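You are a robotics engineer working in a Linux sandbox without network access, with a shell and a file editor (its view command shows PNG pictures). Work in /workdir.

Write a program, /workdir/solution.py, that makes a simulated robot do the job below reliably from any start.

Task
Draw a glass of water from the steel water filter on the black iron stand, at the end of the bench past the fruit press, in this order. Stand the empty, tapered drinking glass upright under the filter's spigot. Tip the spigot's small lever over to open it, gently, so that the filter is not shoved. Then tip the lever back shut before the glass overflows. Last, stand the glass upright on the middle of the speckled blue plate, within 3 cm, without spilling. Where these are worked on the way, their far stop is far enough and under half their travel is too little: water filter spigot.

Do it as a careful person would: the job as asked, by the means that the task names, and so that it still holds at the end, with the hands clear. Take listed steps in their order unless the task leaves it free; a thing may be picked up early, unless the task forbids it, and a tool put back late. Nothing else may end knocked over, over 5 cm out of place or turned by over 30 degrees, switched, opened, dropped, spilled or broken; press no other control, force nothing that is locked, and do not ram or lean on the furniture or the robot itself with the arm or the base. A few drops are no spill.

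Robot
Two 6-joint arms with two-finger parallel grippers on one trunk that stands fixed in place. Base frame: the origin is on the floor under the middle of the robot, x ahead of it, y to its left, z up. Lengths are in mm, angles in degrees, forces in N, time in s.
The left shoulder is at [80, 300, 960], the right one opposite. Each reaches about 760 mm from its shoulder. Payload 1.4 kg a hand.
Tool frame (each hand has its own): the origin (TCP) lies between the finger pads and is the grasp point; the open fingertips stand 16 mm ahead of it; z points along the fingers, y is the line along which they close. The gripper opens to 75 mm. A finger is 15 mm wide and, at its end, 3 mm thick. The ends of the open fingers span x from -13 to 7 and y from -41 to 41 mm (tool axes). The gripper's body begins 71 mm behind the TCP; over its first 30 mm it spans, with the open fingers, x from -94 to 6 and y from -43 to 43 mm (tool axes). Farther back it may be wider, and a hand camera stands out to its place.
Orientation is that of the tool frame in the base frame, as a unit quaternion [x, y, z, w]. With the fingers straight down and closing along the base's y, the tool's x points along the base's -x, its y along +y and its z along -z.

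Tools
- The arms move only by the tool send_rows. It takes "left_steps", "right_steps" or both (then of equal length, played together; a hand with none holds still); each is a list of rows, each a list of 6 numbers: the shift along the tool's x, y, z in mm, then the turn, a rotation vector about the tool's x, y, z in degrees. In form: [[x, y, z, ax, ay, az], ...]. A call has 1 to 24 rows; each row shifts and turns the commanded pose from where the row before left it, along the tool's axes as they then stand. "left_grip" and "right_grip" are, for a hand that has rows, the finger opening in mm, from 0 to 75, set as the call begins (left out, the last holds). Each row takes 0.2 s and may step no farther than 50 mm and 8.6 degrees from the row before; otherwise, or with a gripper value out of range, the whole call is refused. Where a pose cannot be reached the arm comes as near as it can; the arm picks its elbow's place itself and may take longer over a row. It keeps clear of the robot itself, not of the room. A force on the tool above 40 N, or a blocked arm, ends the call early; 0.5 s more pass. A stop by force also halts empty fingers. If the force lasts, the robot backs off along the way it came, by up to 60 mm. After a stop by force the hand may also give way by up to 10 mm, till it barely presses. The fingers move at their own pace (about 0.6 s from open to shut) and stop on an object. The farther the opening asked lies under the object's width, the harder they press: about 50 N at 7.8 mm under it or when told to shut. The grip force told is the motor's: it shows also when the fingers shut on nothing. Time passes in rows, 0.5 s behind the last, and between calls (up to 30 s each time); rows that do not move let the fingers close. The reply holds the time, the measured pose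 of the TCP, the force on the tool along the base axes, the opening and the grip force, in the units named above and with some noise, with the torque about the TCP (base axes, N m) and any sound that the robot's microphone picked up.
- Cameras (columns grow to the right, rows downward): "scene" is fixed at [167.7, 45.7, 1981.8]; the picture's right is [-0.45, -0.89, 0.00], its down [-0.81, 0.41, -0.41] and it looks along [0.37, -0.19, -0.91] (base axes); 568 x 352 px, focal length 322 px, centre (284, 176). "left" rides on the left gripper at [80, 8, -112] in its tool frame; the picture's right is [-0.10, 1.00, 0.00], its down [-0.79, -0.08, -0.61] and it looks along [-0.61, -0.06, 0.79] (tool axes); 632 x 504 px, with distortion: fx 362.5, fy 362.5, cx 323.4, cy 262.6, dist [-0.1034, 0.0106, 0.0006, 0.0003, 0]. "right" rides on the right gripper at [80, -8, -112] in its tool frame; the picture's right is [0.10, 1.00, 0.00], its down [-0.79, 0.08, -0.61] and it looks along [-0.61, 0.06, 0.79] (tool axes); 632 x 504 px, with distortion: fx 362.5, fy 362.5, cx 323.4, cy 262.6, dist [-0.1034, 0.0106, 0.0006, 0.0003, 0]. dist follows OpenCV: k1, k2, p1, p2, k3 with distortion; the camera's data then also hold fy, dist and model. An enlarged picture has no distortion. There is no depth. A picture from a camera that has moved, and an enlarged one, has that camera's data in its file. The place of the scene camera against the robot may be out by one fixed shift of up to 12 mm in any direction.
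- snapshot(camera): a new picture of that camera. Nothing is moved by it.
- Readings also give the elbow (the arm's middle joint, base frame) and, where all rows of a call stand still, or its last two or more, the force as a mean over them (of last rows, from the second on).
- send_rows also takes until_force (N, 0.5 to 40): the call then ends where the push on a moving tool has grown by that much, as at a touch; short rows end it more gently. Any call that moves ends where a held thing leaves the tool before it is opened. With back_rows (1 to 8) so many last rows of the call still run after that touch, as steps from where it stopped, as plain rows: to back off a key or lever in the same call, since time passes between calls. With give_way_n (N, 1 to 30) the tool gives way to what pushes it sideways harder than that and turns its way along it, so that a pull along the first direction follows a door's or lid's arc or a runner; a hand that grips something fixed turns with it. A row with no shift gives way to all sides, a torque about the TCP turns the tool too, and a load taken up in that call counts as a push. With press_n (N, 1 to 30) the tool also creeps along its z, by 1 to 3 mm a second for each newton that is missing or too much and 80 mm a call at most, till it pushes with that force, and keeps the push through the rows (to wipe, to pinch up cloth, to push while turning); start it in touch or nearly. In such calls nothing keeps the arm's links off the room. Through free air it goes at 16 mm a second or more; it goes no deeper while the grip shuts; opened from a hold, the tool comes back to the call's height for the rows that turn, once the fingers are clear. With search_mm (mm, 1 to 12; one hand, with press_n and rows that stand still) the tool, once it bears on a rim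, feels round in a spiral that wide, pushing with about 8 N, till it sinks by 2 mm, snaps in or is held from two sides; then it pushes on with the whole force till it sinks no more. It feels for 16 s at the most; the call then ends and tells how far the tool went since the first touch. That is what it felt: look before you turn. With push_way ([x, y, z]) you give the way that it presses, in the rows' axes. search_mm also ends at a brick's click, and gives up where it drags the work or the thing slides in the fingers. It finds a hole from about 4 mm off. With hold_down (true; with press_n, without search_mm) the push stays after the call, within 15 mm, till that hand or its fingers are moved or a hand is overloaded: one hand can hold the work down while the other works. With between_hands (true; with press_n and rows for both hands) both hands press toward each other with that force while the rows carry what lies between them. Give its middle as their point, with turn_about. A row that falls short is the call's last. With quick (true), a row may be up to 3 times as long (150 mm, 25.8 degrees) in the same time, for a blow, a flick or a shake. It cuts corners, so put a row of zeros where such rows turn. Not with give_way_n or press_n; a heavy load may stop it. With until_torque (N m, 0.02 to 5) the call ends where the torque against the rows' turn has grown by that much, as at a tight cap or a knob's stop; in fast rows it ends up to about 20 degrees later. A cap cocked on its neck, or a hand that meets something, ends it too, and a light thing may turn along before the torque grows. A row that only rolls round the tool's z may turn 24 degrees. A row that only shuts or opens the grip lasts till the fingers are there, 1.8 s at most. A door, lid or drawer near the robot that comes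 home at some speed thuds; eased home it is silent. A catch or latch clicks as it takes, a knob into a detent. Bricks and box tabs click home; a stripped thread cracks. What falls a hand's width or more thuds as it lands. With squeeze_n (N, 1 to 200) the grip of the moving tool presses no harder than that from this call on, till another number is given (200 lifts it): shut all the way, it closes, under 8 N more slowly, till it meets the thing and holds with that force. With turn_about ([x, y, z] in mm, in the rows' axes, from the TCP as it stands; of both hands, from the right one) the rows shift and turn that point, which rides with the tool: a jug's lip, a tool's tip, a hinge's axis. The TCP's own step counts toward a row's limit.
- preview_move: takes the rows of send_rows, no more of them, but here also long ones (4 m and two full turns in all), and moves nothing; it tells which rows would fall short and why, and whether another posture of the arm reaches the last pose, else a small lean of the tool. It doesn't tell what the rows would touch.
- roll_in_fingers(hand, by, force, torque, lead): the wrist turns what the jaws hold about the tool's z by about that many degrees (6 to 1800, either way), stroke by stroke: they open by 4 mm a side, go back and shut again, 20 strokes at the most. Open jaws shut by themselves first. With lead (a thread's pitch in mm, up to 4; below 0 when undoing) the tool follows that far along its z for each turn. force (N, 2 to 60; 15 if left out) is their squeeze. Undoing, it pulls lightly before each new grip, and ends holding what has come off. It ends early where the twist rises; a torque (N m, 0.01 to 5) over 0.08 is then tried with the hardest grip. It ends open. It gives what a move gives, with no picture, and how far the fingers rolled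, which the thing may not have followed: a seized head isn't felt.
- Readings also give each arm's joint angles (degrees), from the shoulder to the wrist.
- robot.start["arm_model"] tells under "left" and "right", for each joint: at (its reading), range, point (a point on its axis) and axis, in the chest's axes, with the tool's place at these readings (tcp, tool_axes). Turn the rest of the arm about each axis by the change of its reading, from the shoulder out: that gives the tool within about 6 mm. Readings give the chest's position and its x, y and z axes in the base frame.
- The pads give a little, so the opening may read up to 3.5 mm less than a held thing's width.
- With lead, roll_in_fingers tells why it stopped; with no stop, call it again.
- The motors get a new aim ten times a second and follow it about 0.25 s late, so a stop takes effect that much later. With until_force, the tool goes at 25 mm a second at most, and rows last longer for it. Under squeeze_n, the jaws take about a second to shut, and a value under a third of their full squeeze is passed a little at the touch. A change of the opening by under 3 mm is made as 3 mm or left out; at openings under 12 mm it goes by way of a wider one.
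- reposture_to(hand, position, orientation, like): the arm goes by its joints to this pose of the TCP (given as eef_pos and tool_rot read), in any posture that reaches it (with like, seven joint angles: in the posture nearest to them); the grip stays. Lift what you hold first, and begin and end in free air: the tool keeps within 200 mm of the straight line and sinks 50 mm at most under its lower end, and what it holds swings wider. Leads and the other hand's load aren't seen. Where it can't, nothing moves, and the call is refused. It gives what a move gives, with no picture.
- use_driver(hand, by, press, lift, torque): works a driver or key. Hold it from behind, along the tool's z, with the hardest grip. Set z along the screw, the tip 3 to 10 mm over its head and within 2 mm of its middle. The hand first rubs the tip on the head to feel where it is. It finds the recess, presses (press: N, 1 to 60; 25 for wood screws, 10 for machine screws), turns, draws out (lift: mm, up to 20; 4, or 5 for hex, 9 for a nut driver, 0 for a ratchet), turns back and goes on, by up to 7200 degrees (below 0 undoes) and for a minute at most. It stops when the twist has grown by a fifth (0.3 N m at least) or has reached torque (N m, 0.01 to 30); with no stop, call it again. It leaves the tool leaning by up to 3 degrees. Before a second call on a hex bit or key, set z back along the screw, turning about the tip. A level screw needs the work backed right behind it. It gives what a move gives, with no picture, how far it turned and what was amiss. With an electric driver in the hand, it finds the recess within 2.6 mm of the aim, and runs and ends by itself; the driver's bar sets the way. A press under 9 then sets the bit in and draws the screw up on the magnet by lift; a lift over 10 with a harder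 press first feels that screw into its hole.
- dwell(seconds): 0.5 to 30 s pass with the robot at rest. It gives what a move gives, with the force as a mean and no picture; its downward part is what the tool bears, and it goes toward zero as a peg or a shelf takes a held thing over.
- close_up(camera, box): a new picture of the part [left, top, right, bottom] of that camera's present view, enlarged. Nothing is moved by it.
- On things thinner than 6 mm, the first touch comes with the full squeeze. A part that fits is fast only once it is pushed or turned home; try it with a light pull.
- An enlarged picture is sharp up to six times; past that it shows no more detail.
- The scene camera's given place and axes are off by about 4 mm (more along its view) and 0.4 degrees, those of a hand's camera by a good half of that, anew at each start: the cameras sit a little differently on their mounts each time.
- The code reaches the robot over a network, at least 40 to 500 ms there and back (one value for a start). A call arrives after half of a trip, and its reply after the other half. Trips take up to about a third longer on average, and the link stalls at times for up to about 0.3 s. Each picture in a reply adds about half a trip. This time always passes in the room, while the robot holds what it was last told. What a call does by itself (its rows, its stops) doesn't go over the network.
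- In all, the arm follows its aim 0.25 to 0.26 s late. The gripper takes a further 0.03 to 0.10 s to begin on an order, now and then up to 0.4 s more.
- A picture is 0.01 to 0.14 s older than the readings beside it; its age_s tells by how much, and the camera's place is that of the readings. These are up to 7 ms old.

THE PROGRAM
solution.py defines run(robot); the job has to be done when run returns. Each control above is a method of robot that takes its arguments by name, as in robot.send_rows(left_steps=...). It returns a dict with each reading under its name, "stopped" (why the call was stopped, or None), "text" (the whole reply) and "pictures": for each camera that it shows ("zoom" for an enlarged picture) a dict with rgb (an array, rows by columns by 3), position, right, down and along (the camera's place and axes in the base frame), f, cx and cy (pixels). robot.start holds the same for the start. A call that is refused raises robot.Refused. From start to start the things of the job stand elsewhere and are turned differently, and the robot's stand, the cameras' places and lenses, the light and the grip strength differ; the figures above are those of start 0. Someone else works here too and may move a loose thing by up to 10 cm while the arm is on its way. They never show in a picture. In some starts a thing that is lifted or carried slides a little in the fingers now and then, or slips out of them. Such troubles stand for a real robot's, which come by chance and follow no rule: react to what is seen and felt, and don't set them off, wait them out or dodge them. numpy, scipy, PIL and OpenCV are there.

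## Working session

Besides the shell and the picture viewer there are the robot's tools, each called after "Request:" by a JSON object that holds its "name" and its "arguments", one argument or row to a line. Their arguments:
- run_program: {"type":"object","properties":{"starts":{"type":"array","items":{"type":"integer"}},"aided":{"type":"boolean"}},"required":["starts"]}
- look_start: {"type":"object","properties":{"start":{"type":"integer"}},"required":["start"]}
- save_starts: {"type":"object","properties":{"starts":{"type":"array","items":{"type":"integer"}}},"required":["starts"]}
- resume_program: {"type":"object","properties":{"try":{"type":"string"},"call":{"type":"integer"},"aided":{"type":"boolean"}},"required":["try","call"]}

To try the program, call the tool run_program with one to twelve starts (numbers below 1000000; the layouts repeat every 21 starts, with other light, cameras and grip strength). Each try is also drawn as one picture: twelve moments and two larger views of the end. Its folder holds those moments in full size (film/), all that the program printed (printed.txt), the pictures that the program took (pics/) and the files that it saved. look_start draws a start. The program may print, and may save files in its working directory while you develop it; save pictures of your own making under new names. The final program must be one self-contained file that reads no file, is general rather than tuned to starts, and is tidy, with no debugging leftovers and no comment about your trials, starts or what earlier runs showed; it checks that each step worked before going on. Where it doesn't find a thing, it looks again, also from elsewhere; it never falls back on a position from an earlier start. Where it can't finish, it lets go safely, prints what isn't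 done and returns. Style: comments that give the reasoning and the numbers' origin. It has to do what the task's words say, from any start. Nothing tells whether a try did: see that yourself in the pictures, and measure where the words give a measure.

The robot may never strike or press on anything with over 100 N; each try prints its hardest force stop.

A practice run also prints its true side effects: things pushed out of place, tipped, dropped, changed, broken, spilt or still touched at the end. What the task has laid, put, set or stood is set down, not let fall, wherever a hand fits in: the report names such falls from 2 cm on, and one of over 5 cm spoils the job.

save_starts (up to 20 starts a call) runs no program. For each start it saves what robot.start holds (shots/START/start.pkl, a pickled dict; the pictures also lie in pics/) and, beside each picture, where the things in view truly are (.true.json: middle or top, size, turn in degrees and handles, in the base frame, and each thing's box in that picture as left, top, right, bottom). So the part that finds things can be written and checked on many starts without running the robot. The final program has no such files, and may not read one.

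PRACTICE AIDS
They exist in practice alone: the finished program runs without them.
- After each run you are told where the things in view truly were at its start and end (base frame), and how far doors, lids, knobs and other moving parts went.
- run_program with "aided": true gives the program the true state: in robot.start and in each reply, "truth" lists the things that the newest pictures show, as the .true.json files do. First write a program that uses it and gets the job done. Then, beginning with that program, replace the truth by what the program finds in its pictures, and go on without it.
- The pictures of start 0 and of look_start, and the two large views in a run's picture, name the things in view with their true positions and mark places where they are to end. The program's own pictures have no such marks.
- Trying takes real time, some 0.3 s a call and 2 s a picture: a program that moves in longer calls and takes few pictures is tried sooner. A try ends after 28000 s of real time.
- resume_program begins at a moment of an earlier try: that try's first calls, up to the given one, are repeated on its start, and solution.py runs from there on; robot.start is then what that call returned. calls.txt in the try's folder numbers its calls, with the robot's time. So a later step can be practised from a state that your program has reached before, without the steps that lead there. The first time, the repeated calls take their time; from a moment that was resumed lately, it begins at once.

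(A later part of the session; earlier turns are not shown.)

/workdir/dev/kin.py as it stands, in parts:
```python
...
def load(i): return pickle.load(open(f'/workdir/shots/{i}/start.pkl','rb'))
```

Request:
{"name": "look_start", "arguments": {
  "start": 17
}}

```text
time: 0.0
left_eef_pos: [305.8, 301.8, 1033.5]
left_tool_rot: [0.0, 1.0, 0.002, 0.002]
left_force: [-0.1, 0.1, 0.0]
left_moment: [-0.03, 0.0, -0.01]
left_grip_width: 74.9
left_grip_force: 0.1
left_joint angles: [-0.3, 4.7, 0.0, 87.5, 87.6, 90.2, -0.2]
left_elbow: [102.0, 300.0, 1223.3]
right_eef_pos: [236.9, -462.2, 1033.4]
right_tool_rot: [0.002, 1.0, -0.002, -0.001]
right_force: [-0.4, 0.3, -0.3]
right_moment: [0.01, 0.03, 0.0]
right_grip_width: 74.9
right_grip_force: 0.1
right_joint angles: [-36.2, 1.5, 0.0, 90.9, 87.6, 90.2, -36.0]
right_elbow: [82.0, -315.9, 1224.0]
chest position: [0.1, 0.0, 960.1]
chest axes: [[1.0, 0.0, 0.0], [0.0, 1.0, 0.0], [0.0, 0.0, 1.0]]
pictures: runs/003_start17/pics/000_scene.png, runs/003_start17/pics/000_right.png, runs/003_start17/pics/000_left.png
```

```bash
cd /workdir; cat > dev/base.py <<'EOF'
import numpy as np, pickle, os, time
from scipy.spatial.transform import Rotation as Rot
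np.set_printoptions(precision=1,suppress=True,linewidth=170)
def ori(yaw,pitch,roll=0):
    y,p=np.radians([yaw,pitch])
    z=np.array([np.cos(y)*np.cos(p),np.sin(y)*np.cos(p),-np.sin(p)])
    yy=np.array([-np.sin(y),np.cos(y),0]); x=np.cross(yy,z)
    return np.c_[x,yy,z]@Rot.from_euler('z',roll,degrees=True).as_matrix()
class H:
    def __init__(s,robot,hand='right'):
        s.r=robot; s.h=hand; s.last=robot.start; s.p,s.R=s.meas(); s.log=[]
    def meas(s):
        return np.array(s.last[s.h+'_eef_pos'],float),Rot.from_quat(s.last[s.h+'_tool_rot']).as_matrix()
    def rows(s,p,R,step=40,ang=8):
        p=np.array(p,float); rv=Rot.from_matrix(s.R.T@R).as_rotvec()
        n=int(max(1,np.ceil(np.linalg.norm(p-s.p)/step),np.ceil(np.degrees(np.linalg.norm(rv))/ang)))
        rows=[];Rk=s.R
        for k in range(n):
            rows.append([float(v) for v in np.r_[Rk.T@(p-s.p)/n,np.degrees(rv)/n]]); Rk=Rk@Rot.from_rotvec(rv/n).as_matrix()
        return rows
    def go(s,p,R=None,grip=None,step=40,ang=8,tag='',**kw):
        R=s.R if R is None else R
        rows=s.rows(p,R,step,ang)
        for i in range(0,len(rows),24):
            a={s.h+'_steps':rows[i:i+24]}
            if grip is not None: a[s.h+'_grip']=grip
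            s.last=s.r.send_rows(**a,**kw)
            if s.last['stopped']: break
        s.p=np.array(p,float); s.R=R
        s.show(tag); return s.last
    def show(s,tag=''):
        m,Rm=s.meas(); l=s.last
        print(tag,'t',l['time'],'cmd',s.p,'err',m-s.p,'rot',np.degrees(Rot.from_matrix(Rm@s.R.T).as_rotvec()),'F',l[s.h+'_force'],'w',l[s.h+'_grip_width'],l[s.h+'_grip_force'],'q',l[s.h+'_joint angles'],l['stopped'] or '',list(l.get('pictures',{})))
        s.log.append((tag,l))
    def keep(s,tag,l): s.log.append((tag,l)); return l
    def save(s,n='log.pkl'): pickle.dump(s.log,open(n,'wb'))
def proj(c,P):
    d=np.atleast_2d(P)-c['position']; z=d@c['along']; x=d@c['right']/z; y=d@c['down']/z
    if 'dist' in c and c['dist'] is not None:
        k1,k2,p1,p2,k3=c['dist']; r2=x*x+y*y; g=1+k1*r2+k2*r2*r2+k3*r2**3
        x,y=x*g+2*p1*x*y+p2*(r2+2*x*x),y*g+p1*(r2+2*y*y)+2*p2*x*y
    return np.c_[c['cx']+c['f']*x,c['cy']+c.get('fy',c['f'])*y]
EOF
cat > dev/e1.py <<'EOF'
def run(robot):
    print(os.getcwd(), os.listdir('.'), os.path.exists('/workdir/dev'))
    h=H(robot); print(robot.start.get('truth'))
    sc=robot.start['pictures']['scene']
    u=proj(sc,[700,-450,1060])[0]
    r=h.keep('zoom',robot.close_up(camera='scene',box=[int(u[0]-45),int(u[1]-40),int(u[0]+45),int(u[1]+40)]))
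    print(r['text']); print({k:v for k,v in r['pictures']['zoom'].items() if k!='rgb'})
    h.go([300,-300,1080],ori(0,70),tag='up'); print(h.last['text'])
    h.go([400,-330,1130],ori(-20,40),tag='a')
    h.keep('a',robot.snapshot(camera='right'))
    h.go([540,-400,1130],ori(-20,40),tag='b')
    h.keep('b',robot.snapshot(camera='right'))
    h.go([590,-450,1100],ori(0,30),tag='c')
    h.keep('c',robot.snapshot(camera='right'))
    h.go([620,-340,1100],ori(-55,30),tag='d')
    h.keep('d',robot.snapshot(camera='right'))
    print(h.last.get('truth'))
    h.save()
EOF
cat dev/base.py dev/e1.py > solution.py
```

```text
(no output)
```

Request:
{"name": "run_program", "arguments": {
  "starts": [2],
  "aided": true
}}

```text
start 2: the program ran to its end; ended at 13 s after 10 calls; force stops 0; side effects: none; picture: runs/004_start2/film.png
truly, at the start (base frame, mm): drinking glass middle [532.0, -91.0, 968.0], turned 146.0 degrees; spot under the filter spigot top [685.0, -450.0, 910.0], turned -90.0 degrees; dinner plate middle [493.0, 119.0, 921.0], turned -87.0 degrees; coffee bean jar middle [500.0, 350.0, 960.0], turned 90.0 degrees; mug middle [471.0, 540.0, 954.0], turned 180.0 degrees; mug middle [610.0, 469.0, 954.0], turned 90.0 degrees; fifth bench cabinet drawer middle [644.0, -230.0, 755.0], slid to 0.0 (shut 0.0, open 410.0); fourth bench cabinet top drawer middle [644.0, 510.0, 755.0], slid to 0.0 (shut 0.0, open 410.0); dent corn jar middle [500.0, 680.0, 960.0], turned 90.0 degrees; coffee mill crank middle [675.0, 150.0, 1073.0], turned to 0.0 degrees (shut 0.0, open 360.0)
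truly, at the end (base frame, mm): drinking glass middle [532.0, -91.0, 968.0], turned 146.0 degrees; spot under the filter spigot top [685.0, -450.0, 910.0], turned -90.0 degrees; water filter spigot middle [690.0, -450.0, 1116.0], turned to -0.0 degrees (shut 0.0, open 50.0); dinner plate middle [493.0, 119.0, 921.0], turned -87.0 degrees; coffee bean jar middle [500.0, 350.0, 960.0], turned 90.0 degrees; water filter middle [805.0, -450.0, 1154.0], turned -90.0 degrees; mug middle [471.0, 540.0, 954.0], turned 180.0 degrees; top tank of the filter middle [830.0, -450.0, 1296.0], turned -90.0 degrees; fifth bench cabinet drawer middle [644.0, -230.0, 755.0], slid to 0.0 (shut 0.0, open 410.0); mug middle [610.0, 469.0, 954.0], turned 90.0 degrees; fruit press lever middle [801.0, -120.0, 1276.0], turned to 0.0 degrees (shut 0.0, open 75.0); fourth bench cabinet top drawer middle [644.0, 510.0, 755.0], slid to 0.0 (shut 0.0, open 410.0); dent corn jar middle [500.0, 680.0, 960.0], turned 90.0 degrees; coffee mill crank middle [675.0, 150.0, 1073.0], turned to 0.0 degrees (shut 0.0, open 360.0)
truly, parts that move: fifth bench cabinet drawer slides from 0 (shut) to 410 (open) mm: 0 at the start, 0 to 0 on the way, 0 at the end; fourth bench cabinet top drawer slides from 0 (shut) to 410 (open) mm: 0 at the start, 0 to 0 on the way, 0 at the end; coffee mill crank turns from 0 (shut) to 360 (open) degrees: 0 at the start, 0 to 0 on the way, 0 at the end; water filter spigot turns from 0 (shut) to 50 (open) degrees: -0 at the start, -0 to -0 on the way, -0 at the end; fruit press lever turns from 0 (shut) to 75 (open) degrees: 0 at the start, 0 to 0 on the way, 0 at the end
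.1 cmd [ 620. -340. 1100.] err [-3.4 -7.1  8.2] rot [ 0.  -1.4  4.6] F [-5.0, -1.0, -1.2] w 75.0 0.0 q [5.6, 49.8, 0.0, 17.8, 66.8, 136.0, 36.6]  []
[{'name': 'drinking glass', 'centre': [532.0, -91.0, 968.0], 'size': [72.0, 68.0, 115.0], 'yaw': 146.0, 'tilt': 0, 'foot_top_z': [910.0, 1025.0]}, {'name': 'spot under the filter spigot', 'top': [685.0, -450.0, 910.0], 'size': [30.0, 30.0], 'yaw': -90.0}, {'name': 'water filter spigot', 'centre': [690.0, -450.0, 1116.0], 'moves': 'turns', 'axis': [0.0, 1.0, 0.0], 'pivot': [695.0, -450.0, 1106.0], 'now': -0.0, 'shut_open': [0.0, 50.0]}, {'name': 'dinner plate', 'centre': [493.0, 119.0, 921.0], 'size': [224.0, 224.0, 22.0], 'yaw': -87.0, 'tilt': 0, 'foot_top_z': [910.0, 932.0]}, {'name': 'coffee bean jar', 'centre': [500.0, 350.0, 960.0], 'size': [80.0, 77.0, 100.0], 'yaw': 90.0, 'tilt': 0, 'foot_top_z': [910.0, 1010.0]}, {'name': 'water filter', 'centre': [805.0, -450.0, 1154.0], 'size': [200.0, 250.0, 170.0], 'yaw': -90.0, 'tilt': 0, 'foot_top_z': [1069.0, 1239.0]}, {'name': 'mug', 'centre': [471.0, 540.0, 954.0], 'size': [119.0, 80.0, 88.0], 'yaw': 180.0, 'tilt': 0, 'foot_top_z': [910.0, 998.0], 'handles': [[419.0, 540.0, 960.0]]}, {'name': 'top tank of the filter', 'centre': [830.0, -450.0, 1296.0], 'size': [210.0, 210.0, 128.0], 'yaw': -90.0, 'tilt': 0, 'foot_top_z': [1231.0, 1360.0]}, {'name': 'fifth bench cabinet drawer', 'centre': [644.0, -230.0, 755.0], 'handles': [[387.0, -230.0, 777.0]], 'moves': 'slides', 'axis': [-1.0, 0.0, 0.0], 'now': 0.0, 'shut_open': [0.0, 410.0]}, {'name': 'mug', 'centre': [610.0, 469.0, 954.0], 'size': [119.0, 80.0, 88.0], 'yaw': 90.0, 'tilt': 0, 'foot_top_z': [910.0, 998.0], 'handles': [[610.0, 521.0, 960.0]]}, {'name': 'fruit press lever', 'centre': [801.0, -120.0, 1276.0], 'handles': [[773.0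, -120.0, 1418.0]], 'moves': 'turns', 'axis': [0.0, -1.0, 0.0], 'pivot': [840.0, -120.0, 1104.0], 'now': 0.0, 'shut_open': [0.0, 75.0]}, {'name': 'fourth bench cabinet top drawer', 'centre': [644.0, 510.0, 755.0], 'handles': [[387.0, 510.0, 777.0]], 'moves': 'slides', 'axis': [-1.0, 0.0, 0.0], 'now': 0.0, 'shut_open': [0.0, 410.0]}, {'name': 'dent corn jar', 'centre': [500.0, 680.0, 960.0], 'size': [80.0, 77.0, 100.0], 'yaw': 90.0, 'tilt': 0, 'foot_top_z': [910.0, 1010.0]}, {'name': 'coffee mill crank', 'centre': [675.0, 150.0, 1073.0], 'handles': [[652.0, 150.0, 1044.0]], 'moves': 'turns', 'axis': [1.0, 0.0, 0.0], 'pivot': [710.0, 150.0, 1116.0], 'now': 0.0, 'shut_open': [0.0, 360.0]}]
```

```bash
cd /workdir; ls -R runs/004_start2 | head -50; cut -c1-300 runs/004_start2/printed.txt; cat runs/004_start2/calls.txt | cut -c1-200
```

```text
runs/004_start2:
calls.txt
film
film.png
log.pkl
pics
printed.txt
solution.py

runs/004_start2/film:
00_0s.png
01_0s.png
02_7s.png
03_7s.png
04_7s.png
05_7s.png
06_12s.png
07_12s.png
08_12s.png
09_12s.png
10_13s.png
11_13s.png

runs/004_start2/pics:
000_left.json
000_left.png
000_right.json
000_right.png
000_scene.json
000_scene.png
001_zoom.json
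001_zoom.png
004_right.json
004_right.png
007_right.json
007_right.png
009_right.json
009_right.png
012_right.json
012_right.png
/workdir/runs/004_start2 ['.link', 'solution.py', 'printed.txt', 'pics'] True
[{'name': 'drinking glass', 'centre': [532.0, -91.0, 968.0], 'size': [72.0, 68.0, 115.0], 'yaw': 146.0, 'tilt': 0, 'foot_top_z': [910.0, 1025.0]}, {'name': 'spot under the filter spigot', 'top': [685.0, -450.0, 910.0], 'size': [30.0, 30.0], 'yaw': -90.0}, {'name': 'dinner plate', 'centre': [493.0, 1
4.40 times; it has an f, cx and cy of its own
{'position': array([  16.3, -127.6, 2316.5]), 'right': array([ 0., -1.,  0.]), 'down': array([-0.9, -0. , -0.4]), 'along': array([ 0.4,  0. , -0.9]), 'f': 2127.6, 'cx': -217.6, 'cy': 369.6, 'age_s': 0.02}
up t 2.4 cmd [ 300. -300. 1080.] err [-1.   1.4 -4. ] rot [0.  0.5 0. ] F [-0.7, -0.1, -3.8] w 75.0 0.0 q [0.3, -11.3, 0.0, 92.1, 79.7, 90.1, 0.3]  []
time: 2.4
left_eef_pos: [307.1, 300.1, 885.2]
left_tool_rot: [0.0, 1.0, -0.003, 0.003]
left_force: [-0.3, 0.0, -0.3]
left_moment: [-0.01, -0.02, 0.02]
left_grip_width: 75.0
left_grip_force: 0.2
left_joint angles: [-0.3, 7.9, 0.0, 118.2, 53.6, 89.6, -0.3]
left_elbow: [115.9, 299.9, 1222.1]
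right_eef_pos: [299.0, -298.6, 1076.0]
right_tool_rot: [0.0, 0.986, 0.0, 0.169]
right_force: [-0.7, -0.1, -3.8]
right_moment: [0.01, -0.07, 0.04]
right_grip_width: 75.0
right_grip_force: 0.0
right_joint angles: [0.3, -11.3, 0.0, 92.1, 79.7, 90.1, 0.3]
right_elbow: [27.8, -300.0, 1219.0]
right joints allow a turn about the tool's z of: [120.0, -130.0]
chest position: [-0.1, 0.0, 960.1]
chest axes: [[1.0, 0.0, 0.0], [0.0, 1.0, 0.0], [0.0, 0.0, 1.0]]
a t 4.4 cmd [ 400. -330. 1130.] err [-1.  -0.7  0.8] rot [0.1 0.4 0.3] F [-2.5, -0.3, -1.2] w 75.0 0.2 q [0.5, -12.6, 0.0, 92.0, 52.9, 105.3, 13.5]  []
b t 6.9 cmd [ 540. -400. 1130.] err [-1.1  0.4  5.9] rot [ 0.  -0.5 -0.2] F [-8.5, 2.2, -7.0] w 75.0 0.0 q [-9.7, 19.7, 0.0, 57.0, 53.3, 97.8, 6.9]  []
c t 9.1 cmd [ 590. -450. 1100.] err [-0.1  0.4  9.4] rot [-0.3 -0.5 -0.4] F [0.9, -0.8, 3.5] w 75.0 0.1 q [-20.0, 23.8, 0.0, 64.8, 32.5, 73.1, -10.2]  []
d t 12.1 cmd [ 620. -340. 1100.] err [-3.4 -7.1  8.2] rot [ 0.  -1.4  4.6] F [-5.0, -1.0, -1.2] w 75.0 0.0 q [5.6, 49.8, 0.0, 17.8, 66.8, 136.0, 36.6]  []
[{'name': 'drinking glass', 'centre': [532.0, -91.0, 968.0], 'size': [72.0, 68.0, 115.0], 'yaw': 146.0, 'tilt': 0, 'foot_top_z': [910.0, 1025.0]}, {'name': 'spot under the filter spigot', 'top': [685.0, -450.0, 910.0], 'size': [30.0, 30.0], 'yaw': -90.0}, {'name': 'water filter spigot', 'centre': [6
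1 0.3 s close_up
2 2.4 s send_rows
3 4.4 s send_rows
4 4.9 s snapshot
5 6.9 s send_rows
6 7.4 s snapshot
7 9.1 s send_rows
8 9.6 s snapshot
9 12.1 s send_rows
10 12.6 s snapshot
```

View /workdir/runs/004_start2/film.png

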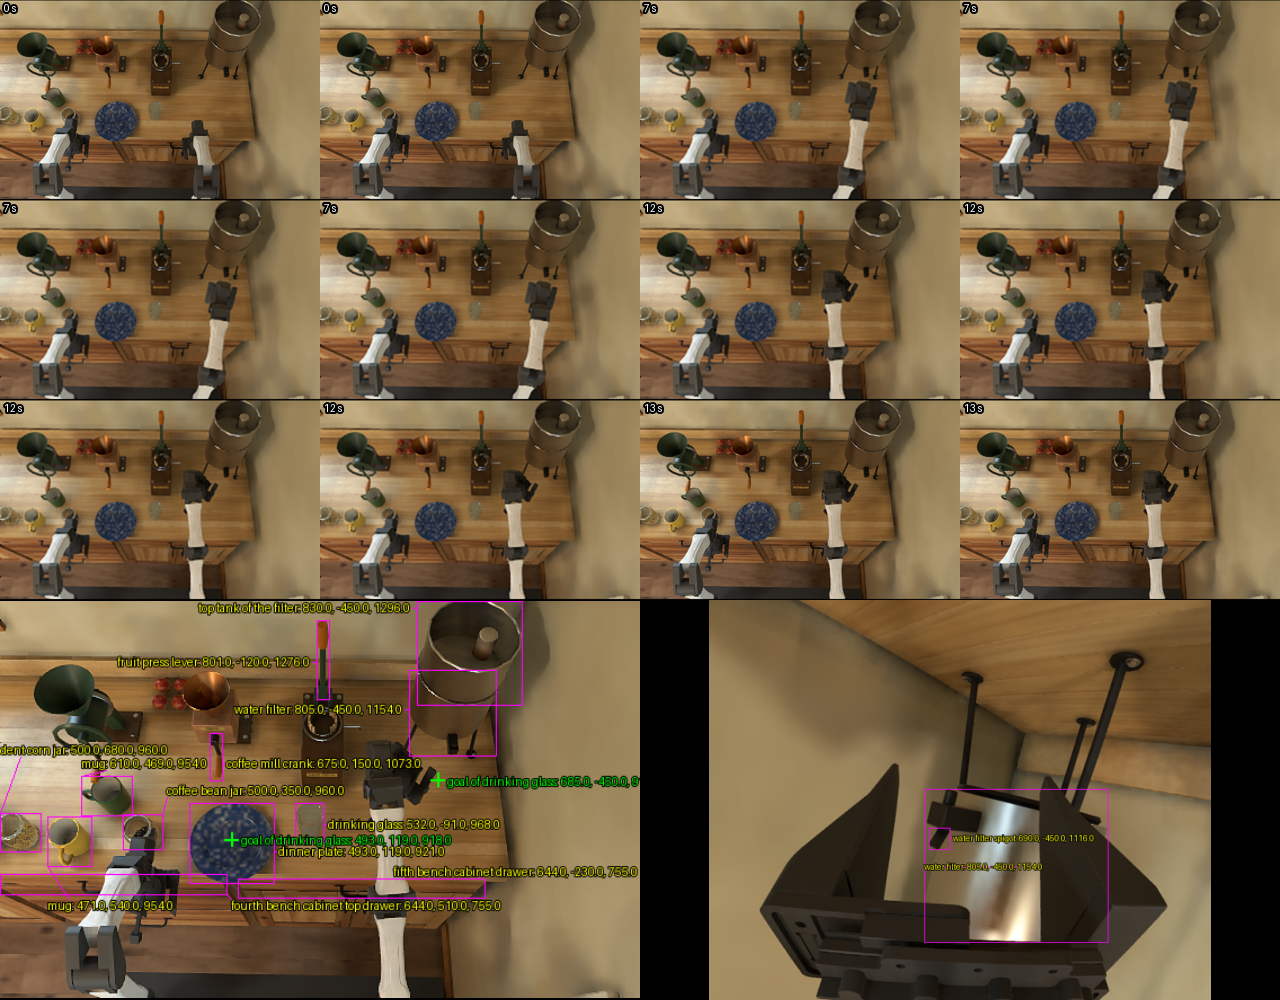

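```bash
cd /workdir; cat > dev/mont.py <<'EOF'
import sys,cv2,numpy as np
def mont(ims,cols,out,size=None):
    if size: ims=[cv2.resize(i,size,interpolation=cv2.INTER_AREA if i.shape[1]>size[0] else cv2.INTER_CUBIC) for i in ims]
    h=max(i.shape[0] for i in ims); w=max(i.shape[1] for i in ims)
    ims=[cv2.copyMakeBorder(i,0,h-i.shape[0],0,w-i.shape[1],0) for i in ims]
    while len(ims)%cols: ims.append(np.zeros_like(ims[0]))
    cv2.imwrite(out,np.vstack([np.hstack(ims[j:j+cols]) for j in range(0,len(ims),cols)]))
if __name__=='__main__':
    cols=int(sys.argv[1]); ims=[]
    for f in sys.argv[2:]:
        im=cv2.imread(f)
        if 'right' in f or 'left' in f: im=im[::-1,::-1].copy()
        cv2.putText(im,f.split('/')[-1][:-4],(5,18),0,0.5,(0,255,255),1); ims.append(im)
    mont(ims,cols,'/workdir/v/m.png')
EOF
python3 dev/mont.py 3 runs/004_start2/pics/{001_zoom,004_right,007_right,009_right,012_right}.png
```

```text
(no output)
```

View /workdir/v/m.png

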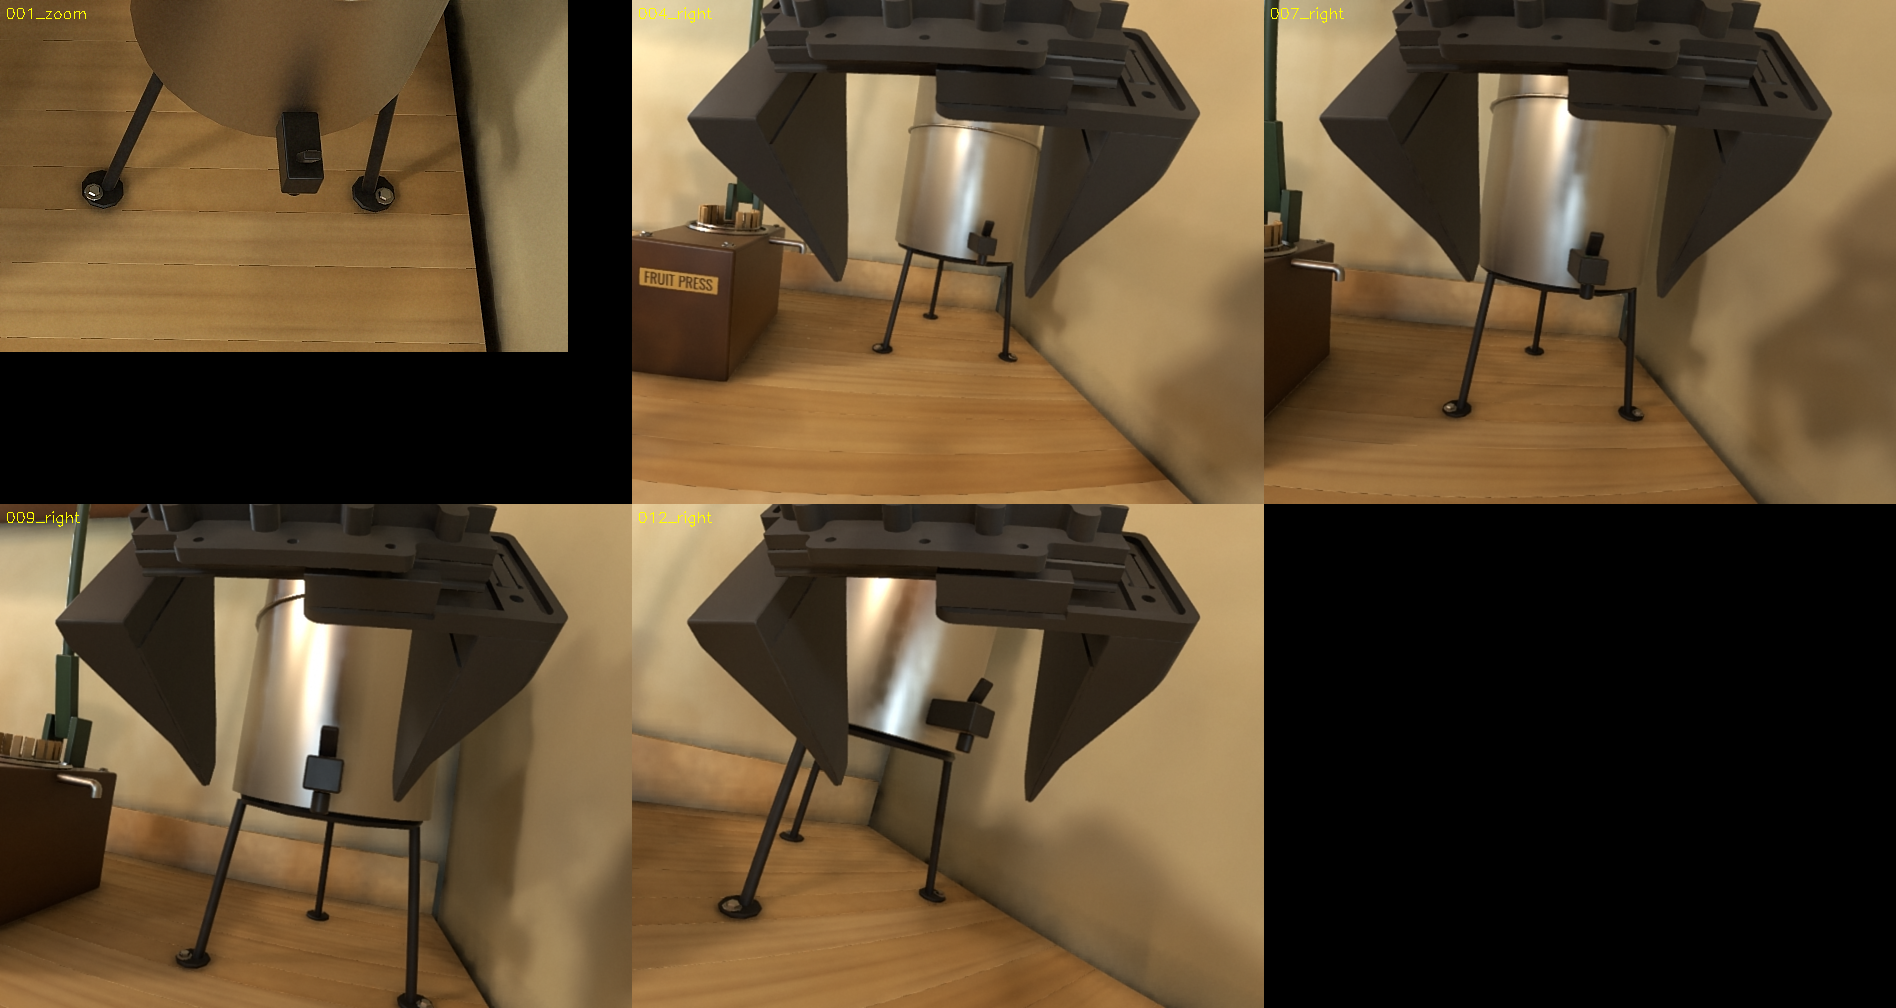

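```bash
cd /workdir; cat >> dev/base.py <<'EOF'
def camnow(h):
    p,R=h.meas(); c0=h.r.start['pictures'][h.h]
    p0=np.array(h.r.start[h.h+'_eef_pos']); R0=Rot.from_quat(h.r.start[h.h+'_tool_rot']).as_matrix()
    c={k:v for k,v in c0.items() if k!='rgb'}; D=R@R0.T
    c['position']=p+D@(c0['position']-p0)
    for k in ('right','down','along'): c[k]=D@c0[k]
    return c
def zoom(h,P,half,tag):
    c=camnow(h); u=proj(c,P)[0]; hw=half*632/504
    u=np.clip(u,[hw,half],[632-hw,504-half])
    return h.keep(tag,h.r.close_up(camera=h.h,box=[int(u[0]-hw),int(u[1]-half),int(u[0]+hw),int(u[1]+half)]))
def true(l,name):
    return [t for t in l.get('truth',[]) if t['name']==name][0]
EOF
cat > dev/e2.py <<'EOF'
def run(robot):
    h=H(robot); l=H(robot,'left'); l.log=h.log
    h.go([300,-300,1080],ori(0,70),tag='up')
    l.go([300,300,1100],ori(0,70),tag='lup')
    # glass from the side
    G=np.array(true(robot.start,'drinking glass')['centre'])
    h.go([370,-230,1020],ori(35,30),tag='g')
    h.keep('g',robot.snapshot(camera='right'))
    zoom(h,G,110,'gz')
    h.go([450,-400,1130],ori(-10,30),tag='b')
    l.go([420,-20,1130],ori(-58,30),tag='l1')
    l.keep('l1',robot.snapshot(camera='left'))
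    zoom(l,[700,-450,1100],42,'l1z')
    h.go([640,-440,1125],ori(-5,25),tag='c')
    h.keep('c',robot.snapshot(camera='right'))
    zoom(h,[690,-450,1100],90,'cz')
    zoom(l,[600,-440,1130],90,'l2z')
    h.go([640,-440,1125],ori(-5,25),grip=0,tag='c')
    robot.dwell(seconds=1)
    h.keep('c0',robot.snapshot(camera='right'))
    zoom(l,[660,-440,1120],42,'l3z')
    h.save()
EOF
sed -i 's/n=int(max(1,/n=int(max(1,/' dev/base.py; cat dev/base.py dev/e2.py > solution.py
```

```text
(no output)
```

Request:
{"name": "run_program", "arguments": {
  "starts": [2],
  "aided": true
}}

```text
start 2: the program ran to its end; ended at 23 s after 17 calls; force stops 0; side effects: none; picture: runs/005_start2/film.png
truly, at the start (base frame, mm): drinking glass middle [532.0, -91.0, 968.0], turned 146.0 degrees; spot under the filter spigot top [685.0, -450.0, 910.0], turned -90.0 degrees; dinner plate middle [493.0, 119.0, 921.0], turned -87.0 degrees; coffee bean jar middle [500.0, 350.0, 960.0], turned 90.0 degrees; mug middle [471.0, 540.0, 954.0], turned 180.0 degrees; mug middle [610.0, 469.0, 954.0], turned 90.0 degrees; fifth bench cabinet drawer middle [644.0, -230.0, 755.0], slid to 0.0 (shut 0.0, open 410.0); fourth bench cabinet top drawer middle [644.0, 510.0, 755.0], slid to 0.0 (shut 0.0, open 410.0); dent corn jar middle [500.0, 680.0, 960.0], turned 90.0 degrees; coffee mill crank middle [675.0, 150.0, 1073.0], turned to 0.0 degrees (shut 0.0, open 360.0)
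truly, at the end (base frame, mm): drinking glass middle [532.0, -91.0, 968.0], turned 146.0 degrees; spot under the filter spigot top [685.0, -450.0, 910.0], turned -90.0 degrees; water filter spigot middle [690.0, -450.0, 1116.0], turned to -0.0 degrees (shut 0.0, open 50.0); dinner plate middle [493.0, 119.0, 921.0], turned -87.0 degrees; water filter middle [805.0, -450.0, 1154.0], turned -90.0 degrees; top tank of the filter middle [830.0, -450.0, 1296.0], turned -90.0 degrees; coffee mill crank middle [675.0, 150.0, 1073.0], turned to 0.0 degrees (shut 0.0, open 360.0); fruit press lever middle [801.0, -120.0, 1276.0], turned to 0.0 degrees (shut 0.0, open 75.0); coffee bean jar middle [500.0, 350.0, 960.0], turned 90.0 degrees; fifth bench cabinet drawer middle [644.0, -230.0, 755.0], slid to 0.0 (shut 0.0, open 410.0)
truly, parts that move: fifth bench cabinet drawer slides from 0 (shut) to 410 (open) mm: 0 at the start, 0 to 0 on the way, 0 at the end; fourth bench cabinet top drawer slides from 0 (shut) to 410 (open) mm: 0 at the start, 0 to 0 on the way, 0 at the end; coffee mill crank turns from 0 (shut) to 360 (open) degrees: 0 at the start, 0 to 0 on the way, 0 at the end; grain mill crank turns from 0 (shut) to 360 (open) degrees: 0 at the start, 0 to 0 on the way, 0 at the end; fruit press lever turns from 0 (shut) to 75 (open) degrees: 0 at the start, 0 to 0 on the way, 0 at the end; water filter spigot turns from 0 (shut) to 50 (open) degrees: -0 at the start, -0 to -0 on the way, -0 at the end
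up t 1.8 cmd [ 300. -300. 1080.] err [-0.6  1.8 -3.9] rot [0.  0.5 0. ] F [0.7, -0.8, -2.6] w 75.0 0.0 q [0.4, -11.3, 0.0, 92.1, 79.7, 90.1, 0.4]  []
lup t 3.9 cmd [ 300.  300. 1100.] err [ 0.9 -2.  -4.5] rot [-0.1  0.7 -0.1] F [-2.4, 1.8, -4.0] w 75.0 0.1 q [0.4, -9.0, 0.0, 85.4, 84.3, 90.0, 0.3]  []
g t 6.3 cmd [ 370. -230. 1020.] err [0.4 1.1 0.3] rot [ 0.2  0.4 -0.3] F [2.7, 0.3, 2.3] w 75.0 0.0 q [0.3, -27.4, 0.0, 133.4, 19.3, 60.6, -18.8]  []
b t 9.8 cmd [ 450. -400. 1130.] err [-0.1  2.2 -0.6] rot [-0.5 -0.3  0.5] F [-6.2, 1.5, -5.8] w 75.0 0.2 q [-15.9, -10.4, 0.0, 98.8, 31.3, 84.6, -3.6]  []
l1 t 12.5 cmd [ 420.  -20. 1130.] err [-2.1  3.5 -0.2] rot [0.3 0.3 0.8] F [-4.9, 5.2, -5.7] w 75.0 0.1 q [36.3, 8.3, 0.0, 79.3, 34.6, 72.1, -10.9]  []
c t 15.8 cmd [ 640. -440. 1125.] err [-2.3  0.4  2.2] rot [-0.  -0.9 -0.2] F [-13.0, 3.6, -6.3] w 75.0 0.1 q [-16.0, 31.0, 0.0, 54.3, 29.2, 80.1, -4.4]  []
c t 19.4 cmd [ 640. -440. 1125.] err [-1.9  0.2  2.3] rot [-0.1 -0.6 -0.1] F [-0.8, 0.8, -0.3] w 0.0 44.7 q [-16.0, 31.4, 0.0, 53.5, 29.9, 80.0, -4.6]  []
```

```bash
cd /workdir; cat > dev/show.py <<'EOF'
import sys,pickle,cv2,numpy as np
sys.path.insert(0,'/workdir/dev')
from mont import mont
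log=pickle.load(open(sys.argv[1]+'/log.pkl','rb')); ims=[]
sel=sys.argv[3:]
for tag,l in log:
    for c,p in l.get('pictures',{}).items():
        if sel and tag not in sel: continue
        im=p['rgb'][:,:,::-1]
        if im.shape[0]>400: im=im[::-1,::-1]
        im=im.copy(); cv2.putText(im,f"{tag} {l.get('time','')}",(5,18),0,0.6,(0,255,255),1); ims.append(im)
mont(ims,int(sys.argv[2]),'/workdir/v/m.png')
EOF
python3 dev/show.py runs/005_start2 3
```

```text
(no output)
```

View /workdir/v/m.png

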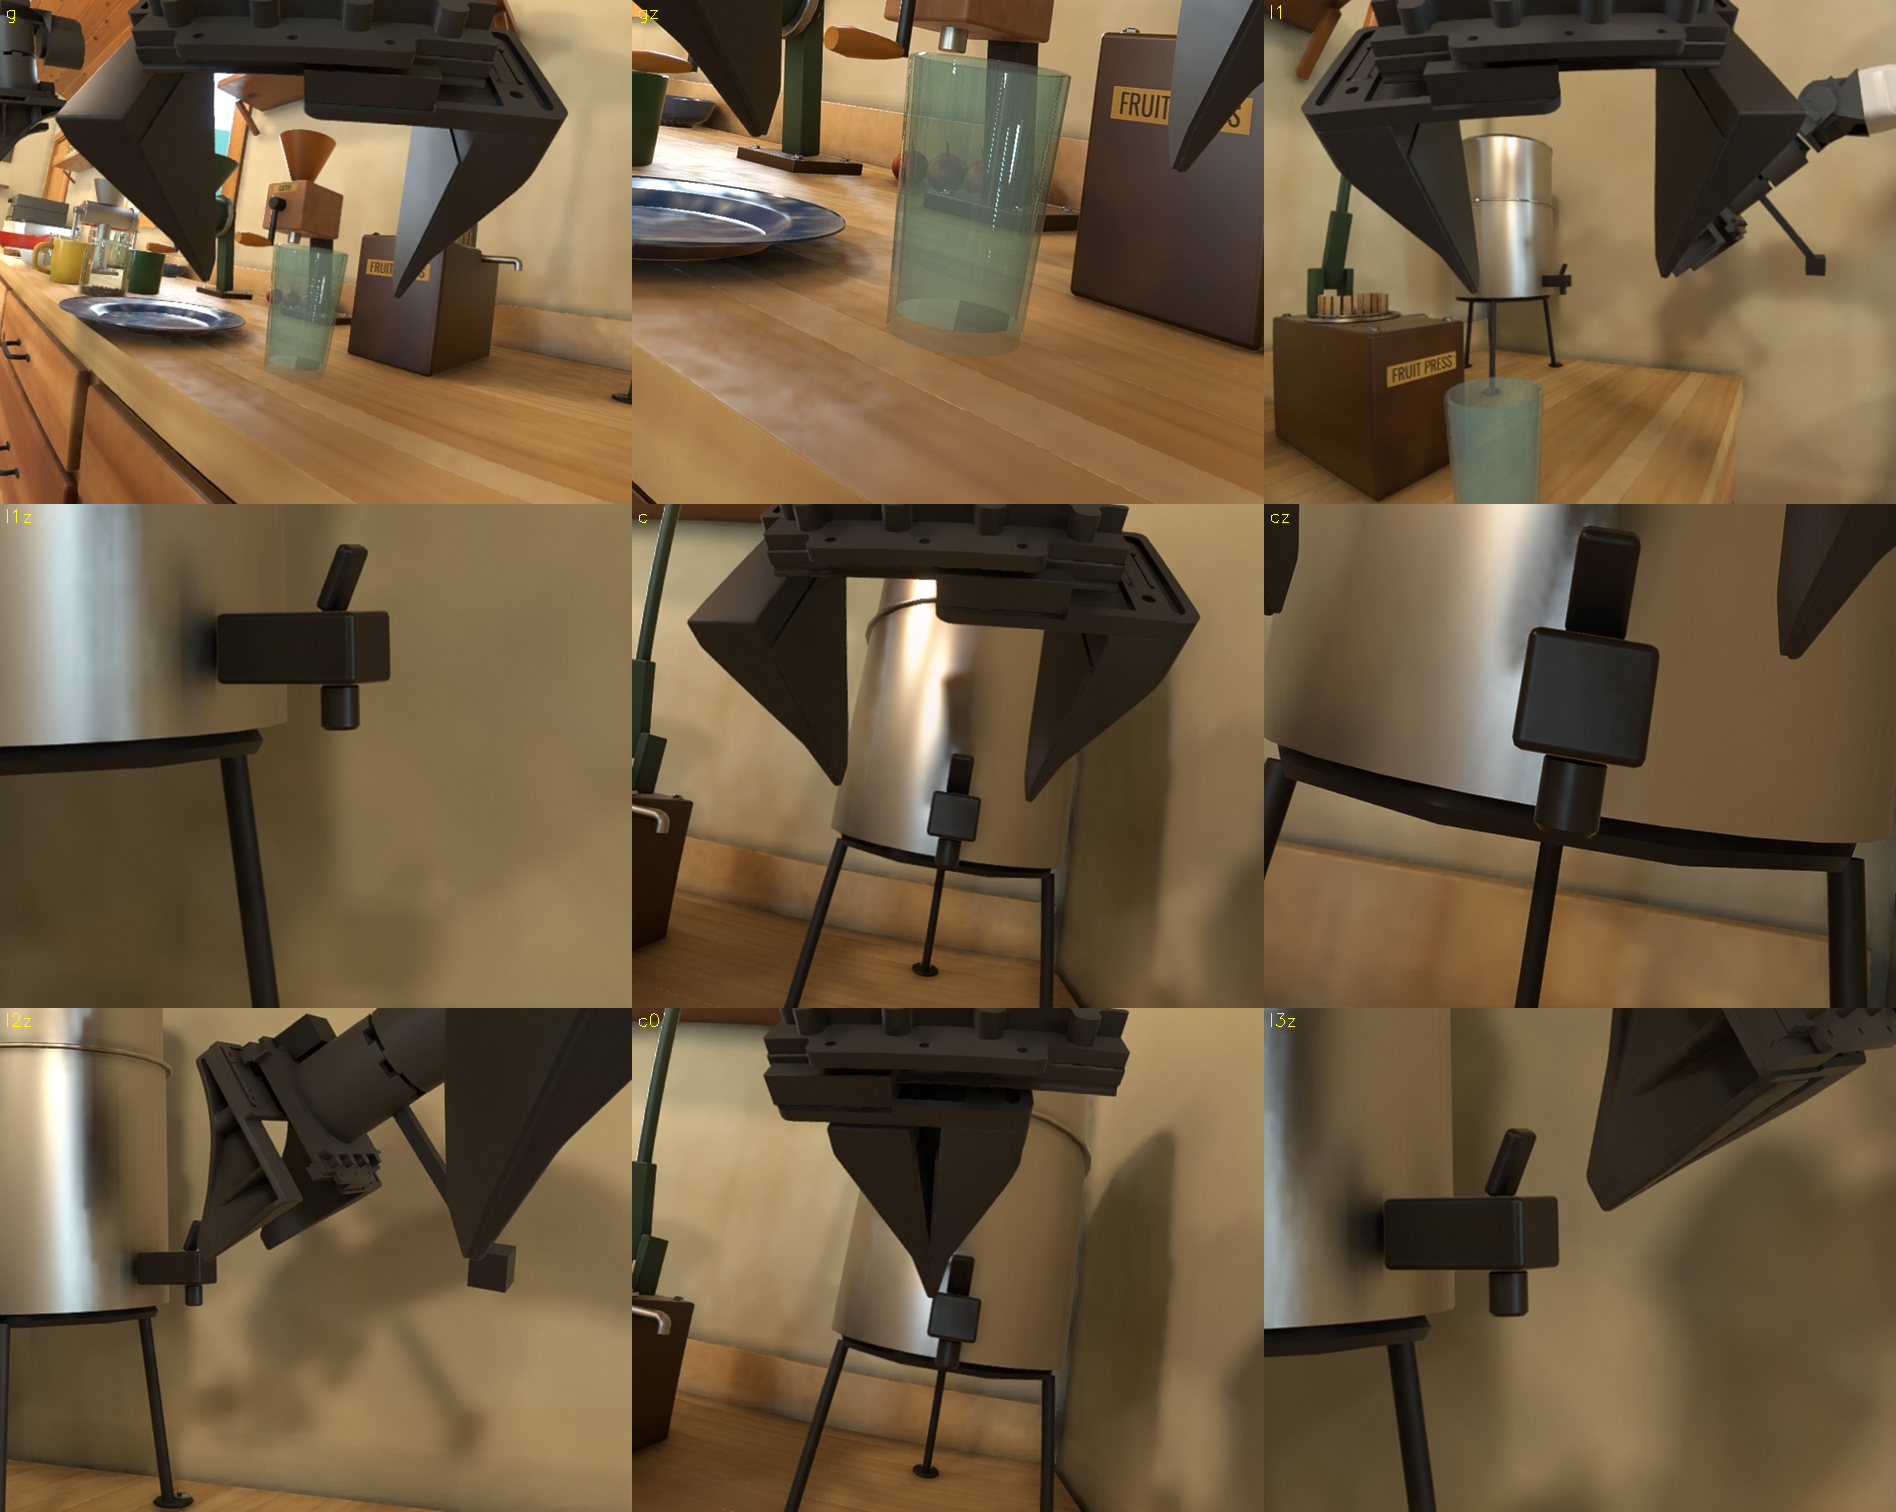

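```bash
cd /workdir; cat > dev/e3.py <<'EOF'
def run(robot):
    h=H(robot)
    h.go([300,-300,1080],ori(0,70),tag='up')
    h.go([450,-400,1130],ori(-10,20),tag='b')
    P=np.array([630,-450,1125.])
    h.go(P,ori(0,15),tag='c')
    for k in range(3):
        h.last=robot.dwell(seconds=0.5); h.show('dwell')
    for k in range(2): h.go(P,tag='zero')
    for ax in (2,1,0):
        for d in (2,2,2,2,-2,-2,-2,-2,-2,-2,2,2):
            P=P.copy();P[ax]+=d
            h.go(P,tag=f'ax{ax}')
            if ax==2: zoom(h,[690,-450,1100],60,'z')
    print(robot.preview_move(right_steps=[[0,0,300,0,0,0]]))
    h.go([520,-350,1000],ori(0,25),tag='low')
    h.go([520,-350,900],tag='touch',step=10,until_force=6); print(h.last['text'])
    h.last=robot.dwell(seconds=1); h.show('dwell')
    h.last=robot.send_rows(right_steps=[[0,0,0,0,0,0]]); h.show('zero')
    h.last=robot.send_rows(right_steps=[list(h.R.T@[0,0,30])+[0,0,0]]); h.show('up30')
    h.save()
EOF
cat dev/base.py dev/e3.py > solution.py
```

```text
(no output)
```

Request:
{"name": "run_program", "arguments": {
  "starts": [0]
}}

```text
start 0: the program ran to its end; ended at 57 s after 62 calls; force stops 0; side effects: none; picture: runs/006_start0/film.png
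truly, at the start (base frame, mm): drinking glass middle [553.0, -144.0, 968.0], turned -28.0 degrees; spot under the filter spigot top [685.0, -450.0, 910.0], turned -90.0 degrees; dinner plate middle [520.0, 86.0, 921.0], turned 23.0 degrees; coffee bean jar middle [500.0, 341.0, 960.0], turned 90.0 degrees; mug middle [471.0, 531.0, 954.0], turned 180.0 degrees; mug middle [610.0, 460.0, 954.0], turned 90.0 degrees; fifth bench cabinet drawer middle [644.0, -230.0, 755.0], slid to 0.0 (shut 0.0, open 410.0); fourth bench cabinet top drawer middle [644.0, 510.0, 755.0], slid to 0.0 (shut 0.0, open 410.0); dent corn jar middle [500.0, 671.0, 960.0], turned 90.0 degrees; coffee mill crank middle [675.0, 150.0, 1073.0], turned to 0.0 degrees (shut 0.0, open 360.0)
truly, at the end (base frame, mm): drinking glass middle [553.0, -144.0, 968.0], turned -28.0 degrees; spot under the filter spigot top [685.0, -450.0, 910.0], turned -90.0 degrees; water filter spigot middle [690.0, -450.0, 1116.0], turned to -0.0 degrees (shut 0.0, open 50.0); dinner plate middle [520.0, 86.0, 921.0], turned 23.0 degrees; coffee bean jar middle [500.0, 341.0, 960.0], turned 90.0 degrees; fifth bench cabinet drawer middle [644.0, -230.0, 755.0], slid to 0.0 (shut 0.0, open 410.0); mug middle [471.0, 531.0, 954.0], turned 180.0 degrees; mug middle [610.0, 460.0, 954.0], turned 90.0 degrees; water filter middle [805.0, -450.0, 1154.0], turned -90.0 degrees; fourth bench cabinet top drawer middle [644.0, 510.0, 755.0], slid to 0.0 (shut 0.0, open 410.0); dent corn jar middle [500.0, 671.0, 960.0], turned 90.0 degrees; coffee mill crank middle [675.0, 150.0, 1073.0], turned to 0.0 degrees (shut 0.0, open 360.0)
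truly, parts that move: fifth bench cabinet drawer slides from 0 (shut) to 410 (open) mm: 0 at the start, 0 to 0 on the way, 0 at the end; fourth bench cabinet top drawer slides from 0 (shut) to 410 (open) mm: 0 at the start, 0 to 0 on the way, 0 at the end; coffee mill crank turns from 0 (shut) to 360 (open) degrees: 0 at the start, 0 to 0 on the way, 0 at the end; baseboard heater thermostat dial turns from 0 (shut) to 240 (open) degrees: 0 at the start, 0 to 0 on the way, 0 at the end; fruit press lever turns from 0 (shut) to 75 (open) degrees: 0 at the start, 0 to 0 on the way, 0 at the end; water filter spigot turns from 0 (shut) to 50 (open) degrees: -0 at the start, -0 to -0 on the way, -0 at the end
628. -450. 1125.] err [ 0.9  0.1 -7.6] rot [ 0.5  1.  -0.3] F [2.2, -0.9, 0.7] w 74.9 0.1 q [-19.6, 23.5, 0.0, 74.5, 8.8, 71.3, -5.0]  []
ax0 t 47.1 cmd [ 630. -450. 1125.] err [-0.6  0.8 -7.6] rot [ 0.6  1.  -0.2] F [-2.4, 0.3, -2.7] w 74.9 0.2 q [-19.5, 23.5, 0.0, 74.5, 8.8, 71.3, -5.0]  []
{'stopped': None, 'text': 'right hand would fall short: row 1 (row 1: the arm is stretched; short by 190.0 mm and 0.0 degrees; no clear posture reaches the last pose from here)', 'right hand would fall short': 'row 1 (row 1: the arm is stretched; short by 190.0 mm and 0.0 degrees; no clear posture reaches the last pose from here)', 'pictures': {}}
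low t 49.0 cmd [ 520. -350. 1000.] err [ 1.6 -1.8 -1.5] rot [0.2 0.4 0.4] F [7.4, -1.9, 1.3] w 74.9 0.0 q [-9.1, 2.1, 0.0, 120.7, -7.0, 81.4, -4.0]  []
touch t 53.6 cmd [ 520. -350.  900.] err [ 3.1 -1.6 21.7] rot [ 0.  -1.3  0.4] F [-0.5, 0.8, -1.4] w 74.9 0.1 q [-9.1, 11.0, 0.0, 132.2, -29.2, 81.3, -3.9] stopped in row 10 (right hand): the force on the tool changed by as much as was asked; the commanded pose now lies on the row's line, as far along as the tool got []
time: 53.6
left_eef_pos: [307.0, 299.5, 884.6]
left_tool_rot: [0.006, 1.0, 0.004, 0.004]
left_force: [0.3, 0.4, 0.0]
left_moment: [0.02, -0.03, 0.0]
left_grip_width: 74.9
left_grip_force: 0.0
left_joint angles: [0.5, 7.9, 0.0, 118.3, 53.4, 90.5, -0.2]
left_elbow: [116.1, 298.9, 1221.9]
right_eef_pos: [523.1, -351.6, 921.7]
right_tool_rot: [-0.003, 0.837, 0.002, 0.547]
right_force: [-0.5, 0.8, -1.4]
right_moment: [-0.02, -0.09, 0.04]
right_grip_width: 74.9
right_grip_force: 0.1
right_joint angles: [-9.1, 11.0, 0.0, 132.2, -29.2, 81.3, -3.9]
right_elbow: [128.9, -310.8, 1219.0]
right joints allow a turn about the tool's z of: [120.0, -110.0]
chest position: [0.0, -0.0, 960.0]
chest axes: [[1.0, 0.0, 0.0], [0.0, 1.0, 0.0], [0.0, 0.0, 1.0]]
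stopped in row 10 (right hand): the force on the tool changed by as much as was asked; the commanded pose now lies on the row's line, as far along as the tool got
dwell t 55.3 cmd [ 520. -350.  900.] err [ 2.7 -1.2 21.9] rot [-0.2 -1.1  0. ] F [0.7, 0.1, -1.6] w 74.9 0.0 q [-8.8, 10.8, 0.0, 132.2, -28.9, 81.9, -3.8]  []
zero t 56.2 cmd [ 520. -350.  900.] err [ 2.7 -1.2 21.9] rot [-0.2 -1.1  0. ] F [0.8, -1.0, -0.8] w 74.9 0.0 q [-8.8, 10.8, 0.0, 132.2, -28.8, 81.9, -3.8]  []
up30 t 57.1 cmd [ 520. -350.  900.] err [-1.  -1.  46.2] rot [0.1 0.4 0.1] F [0.3, 0.9, -4.0] w 74.9 0.1 q [-8.9, 6.6, 0.0, 128.9, -19.9, 81.9, -3.8]  []
```

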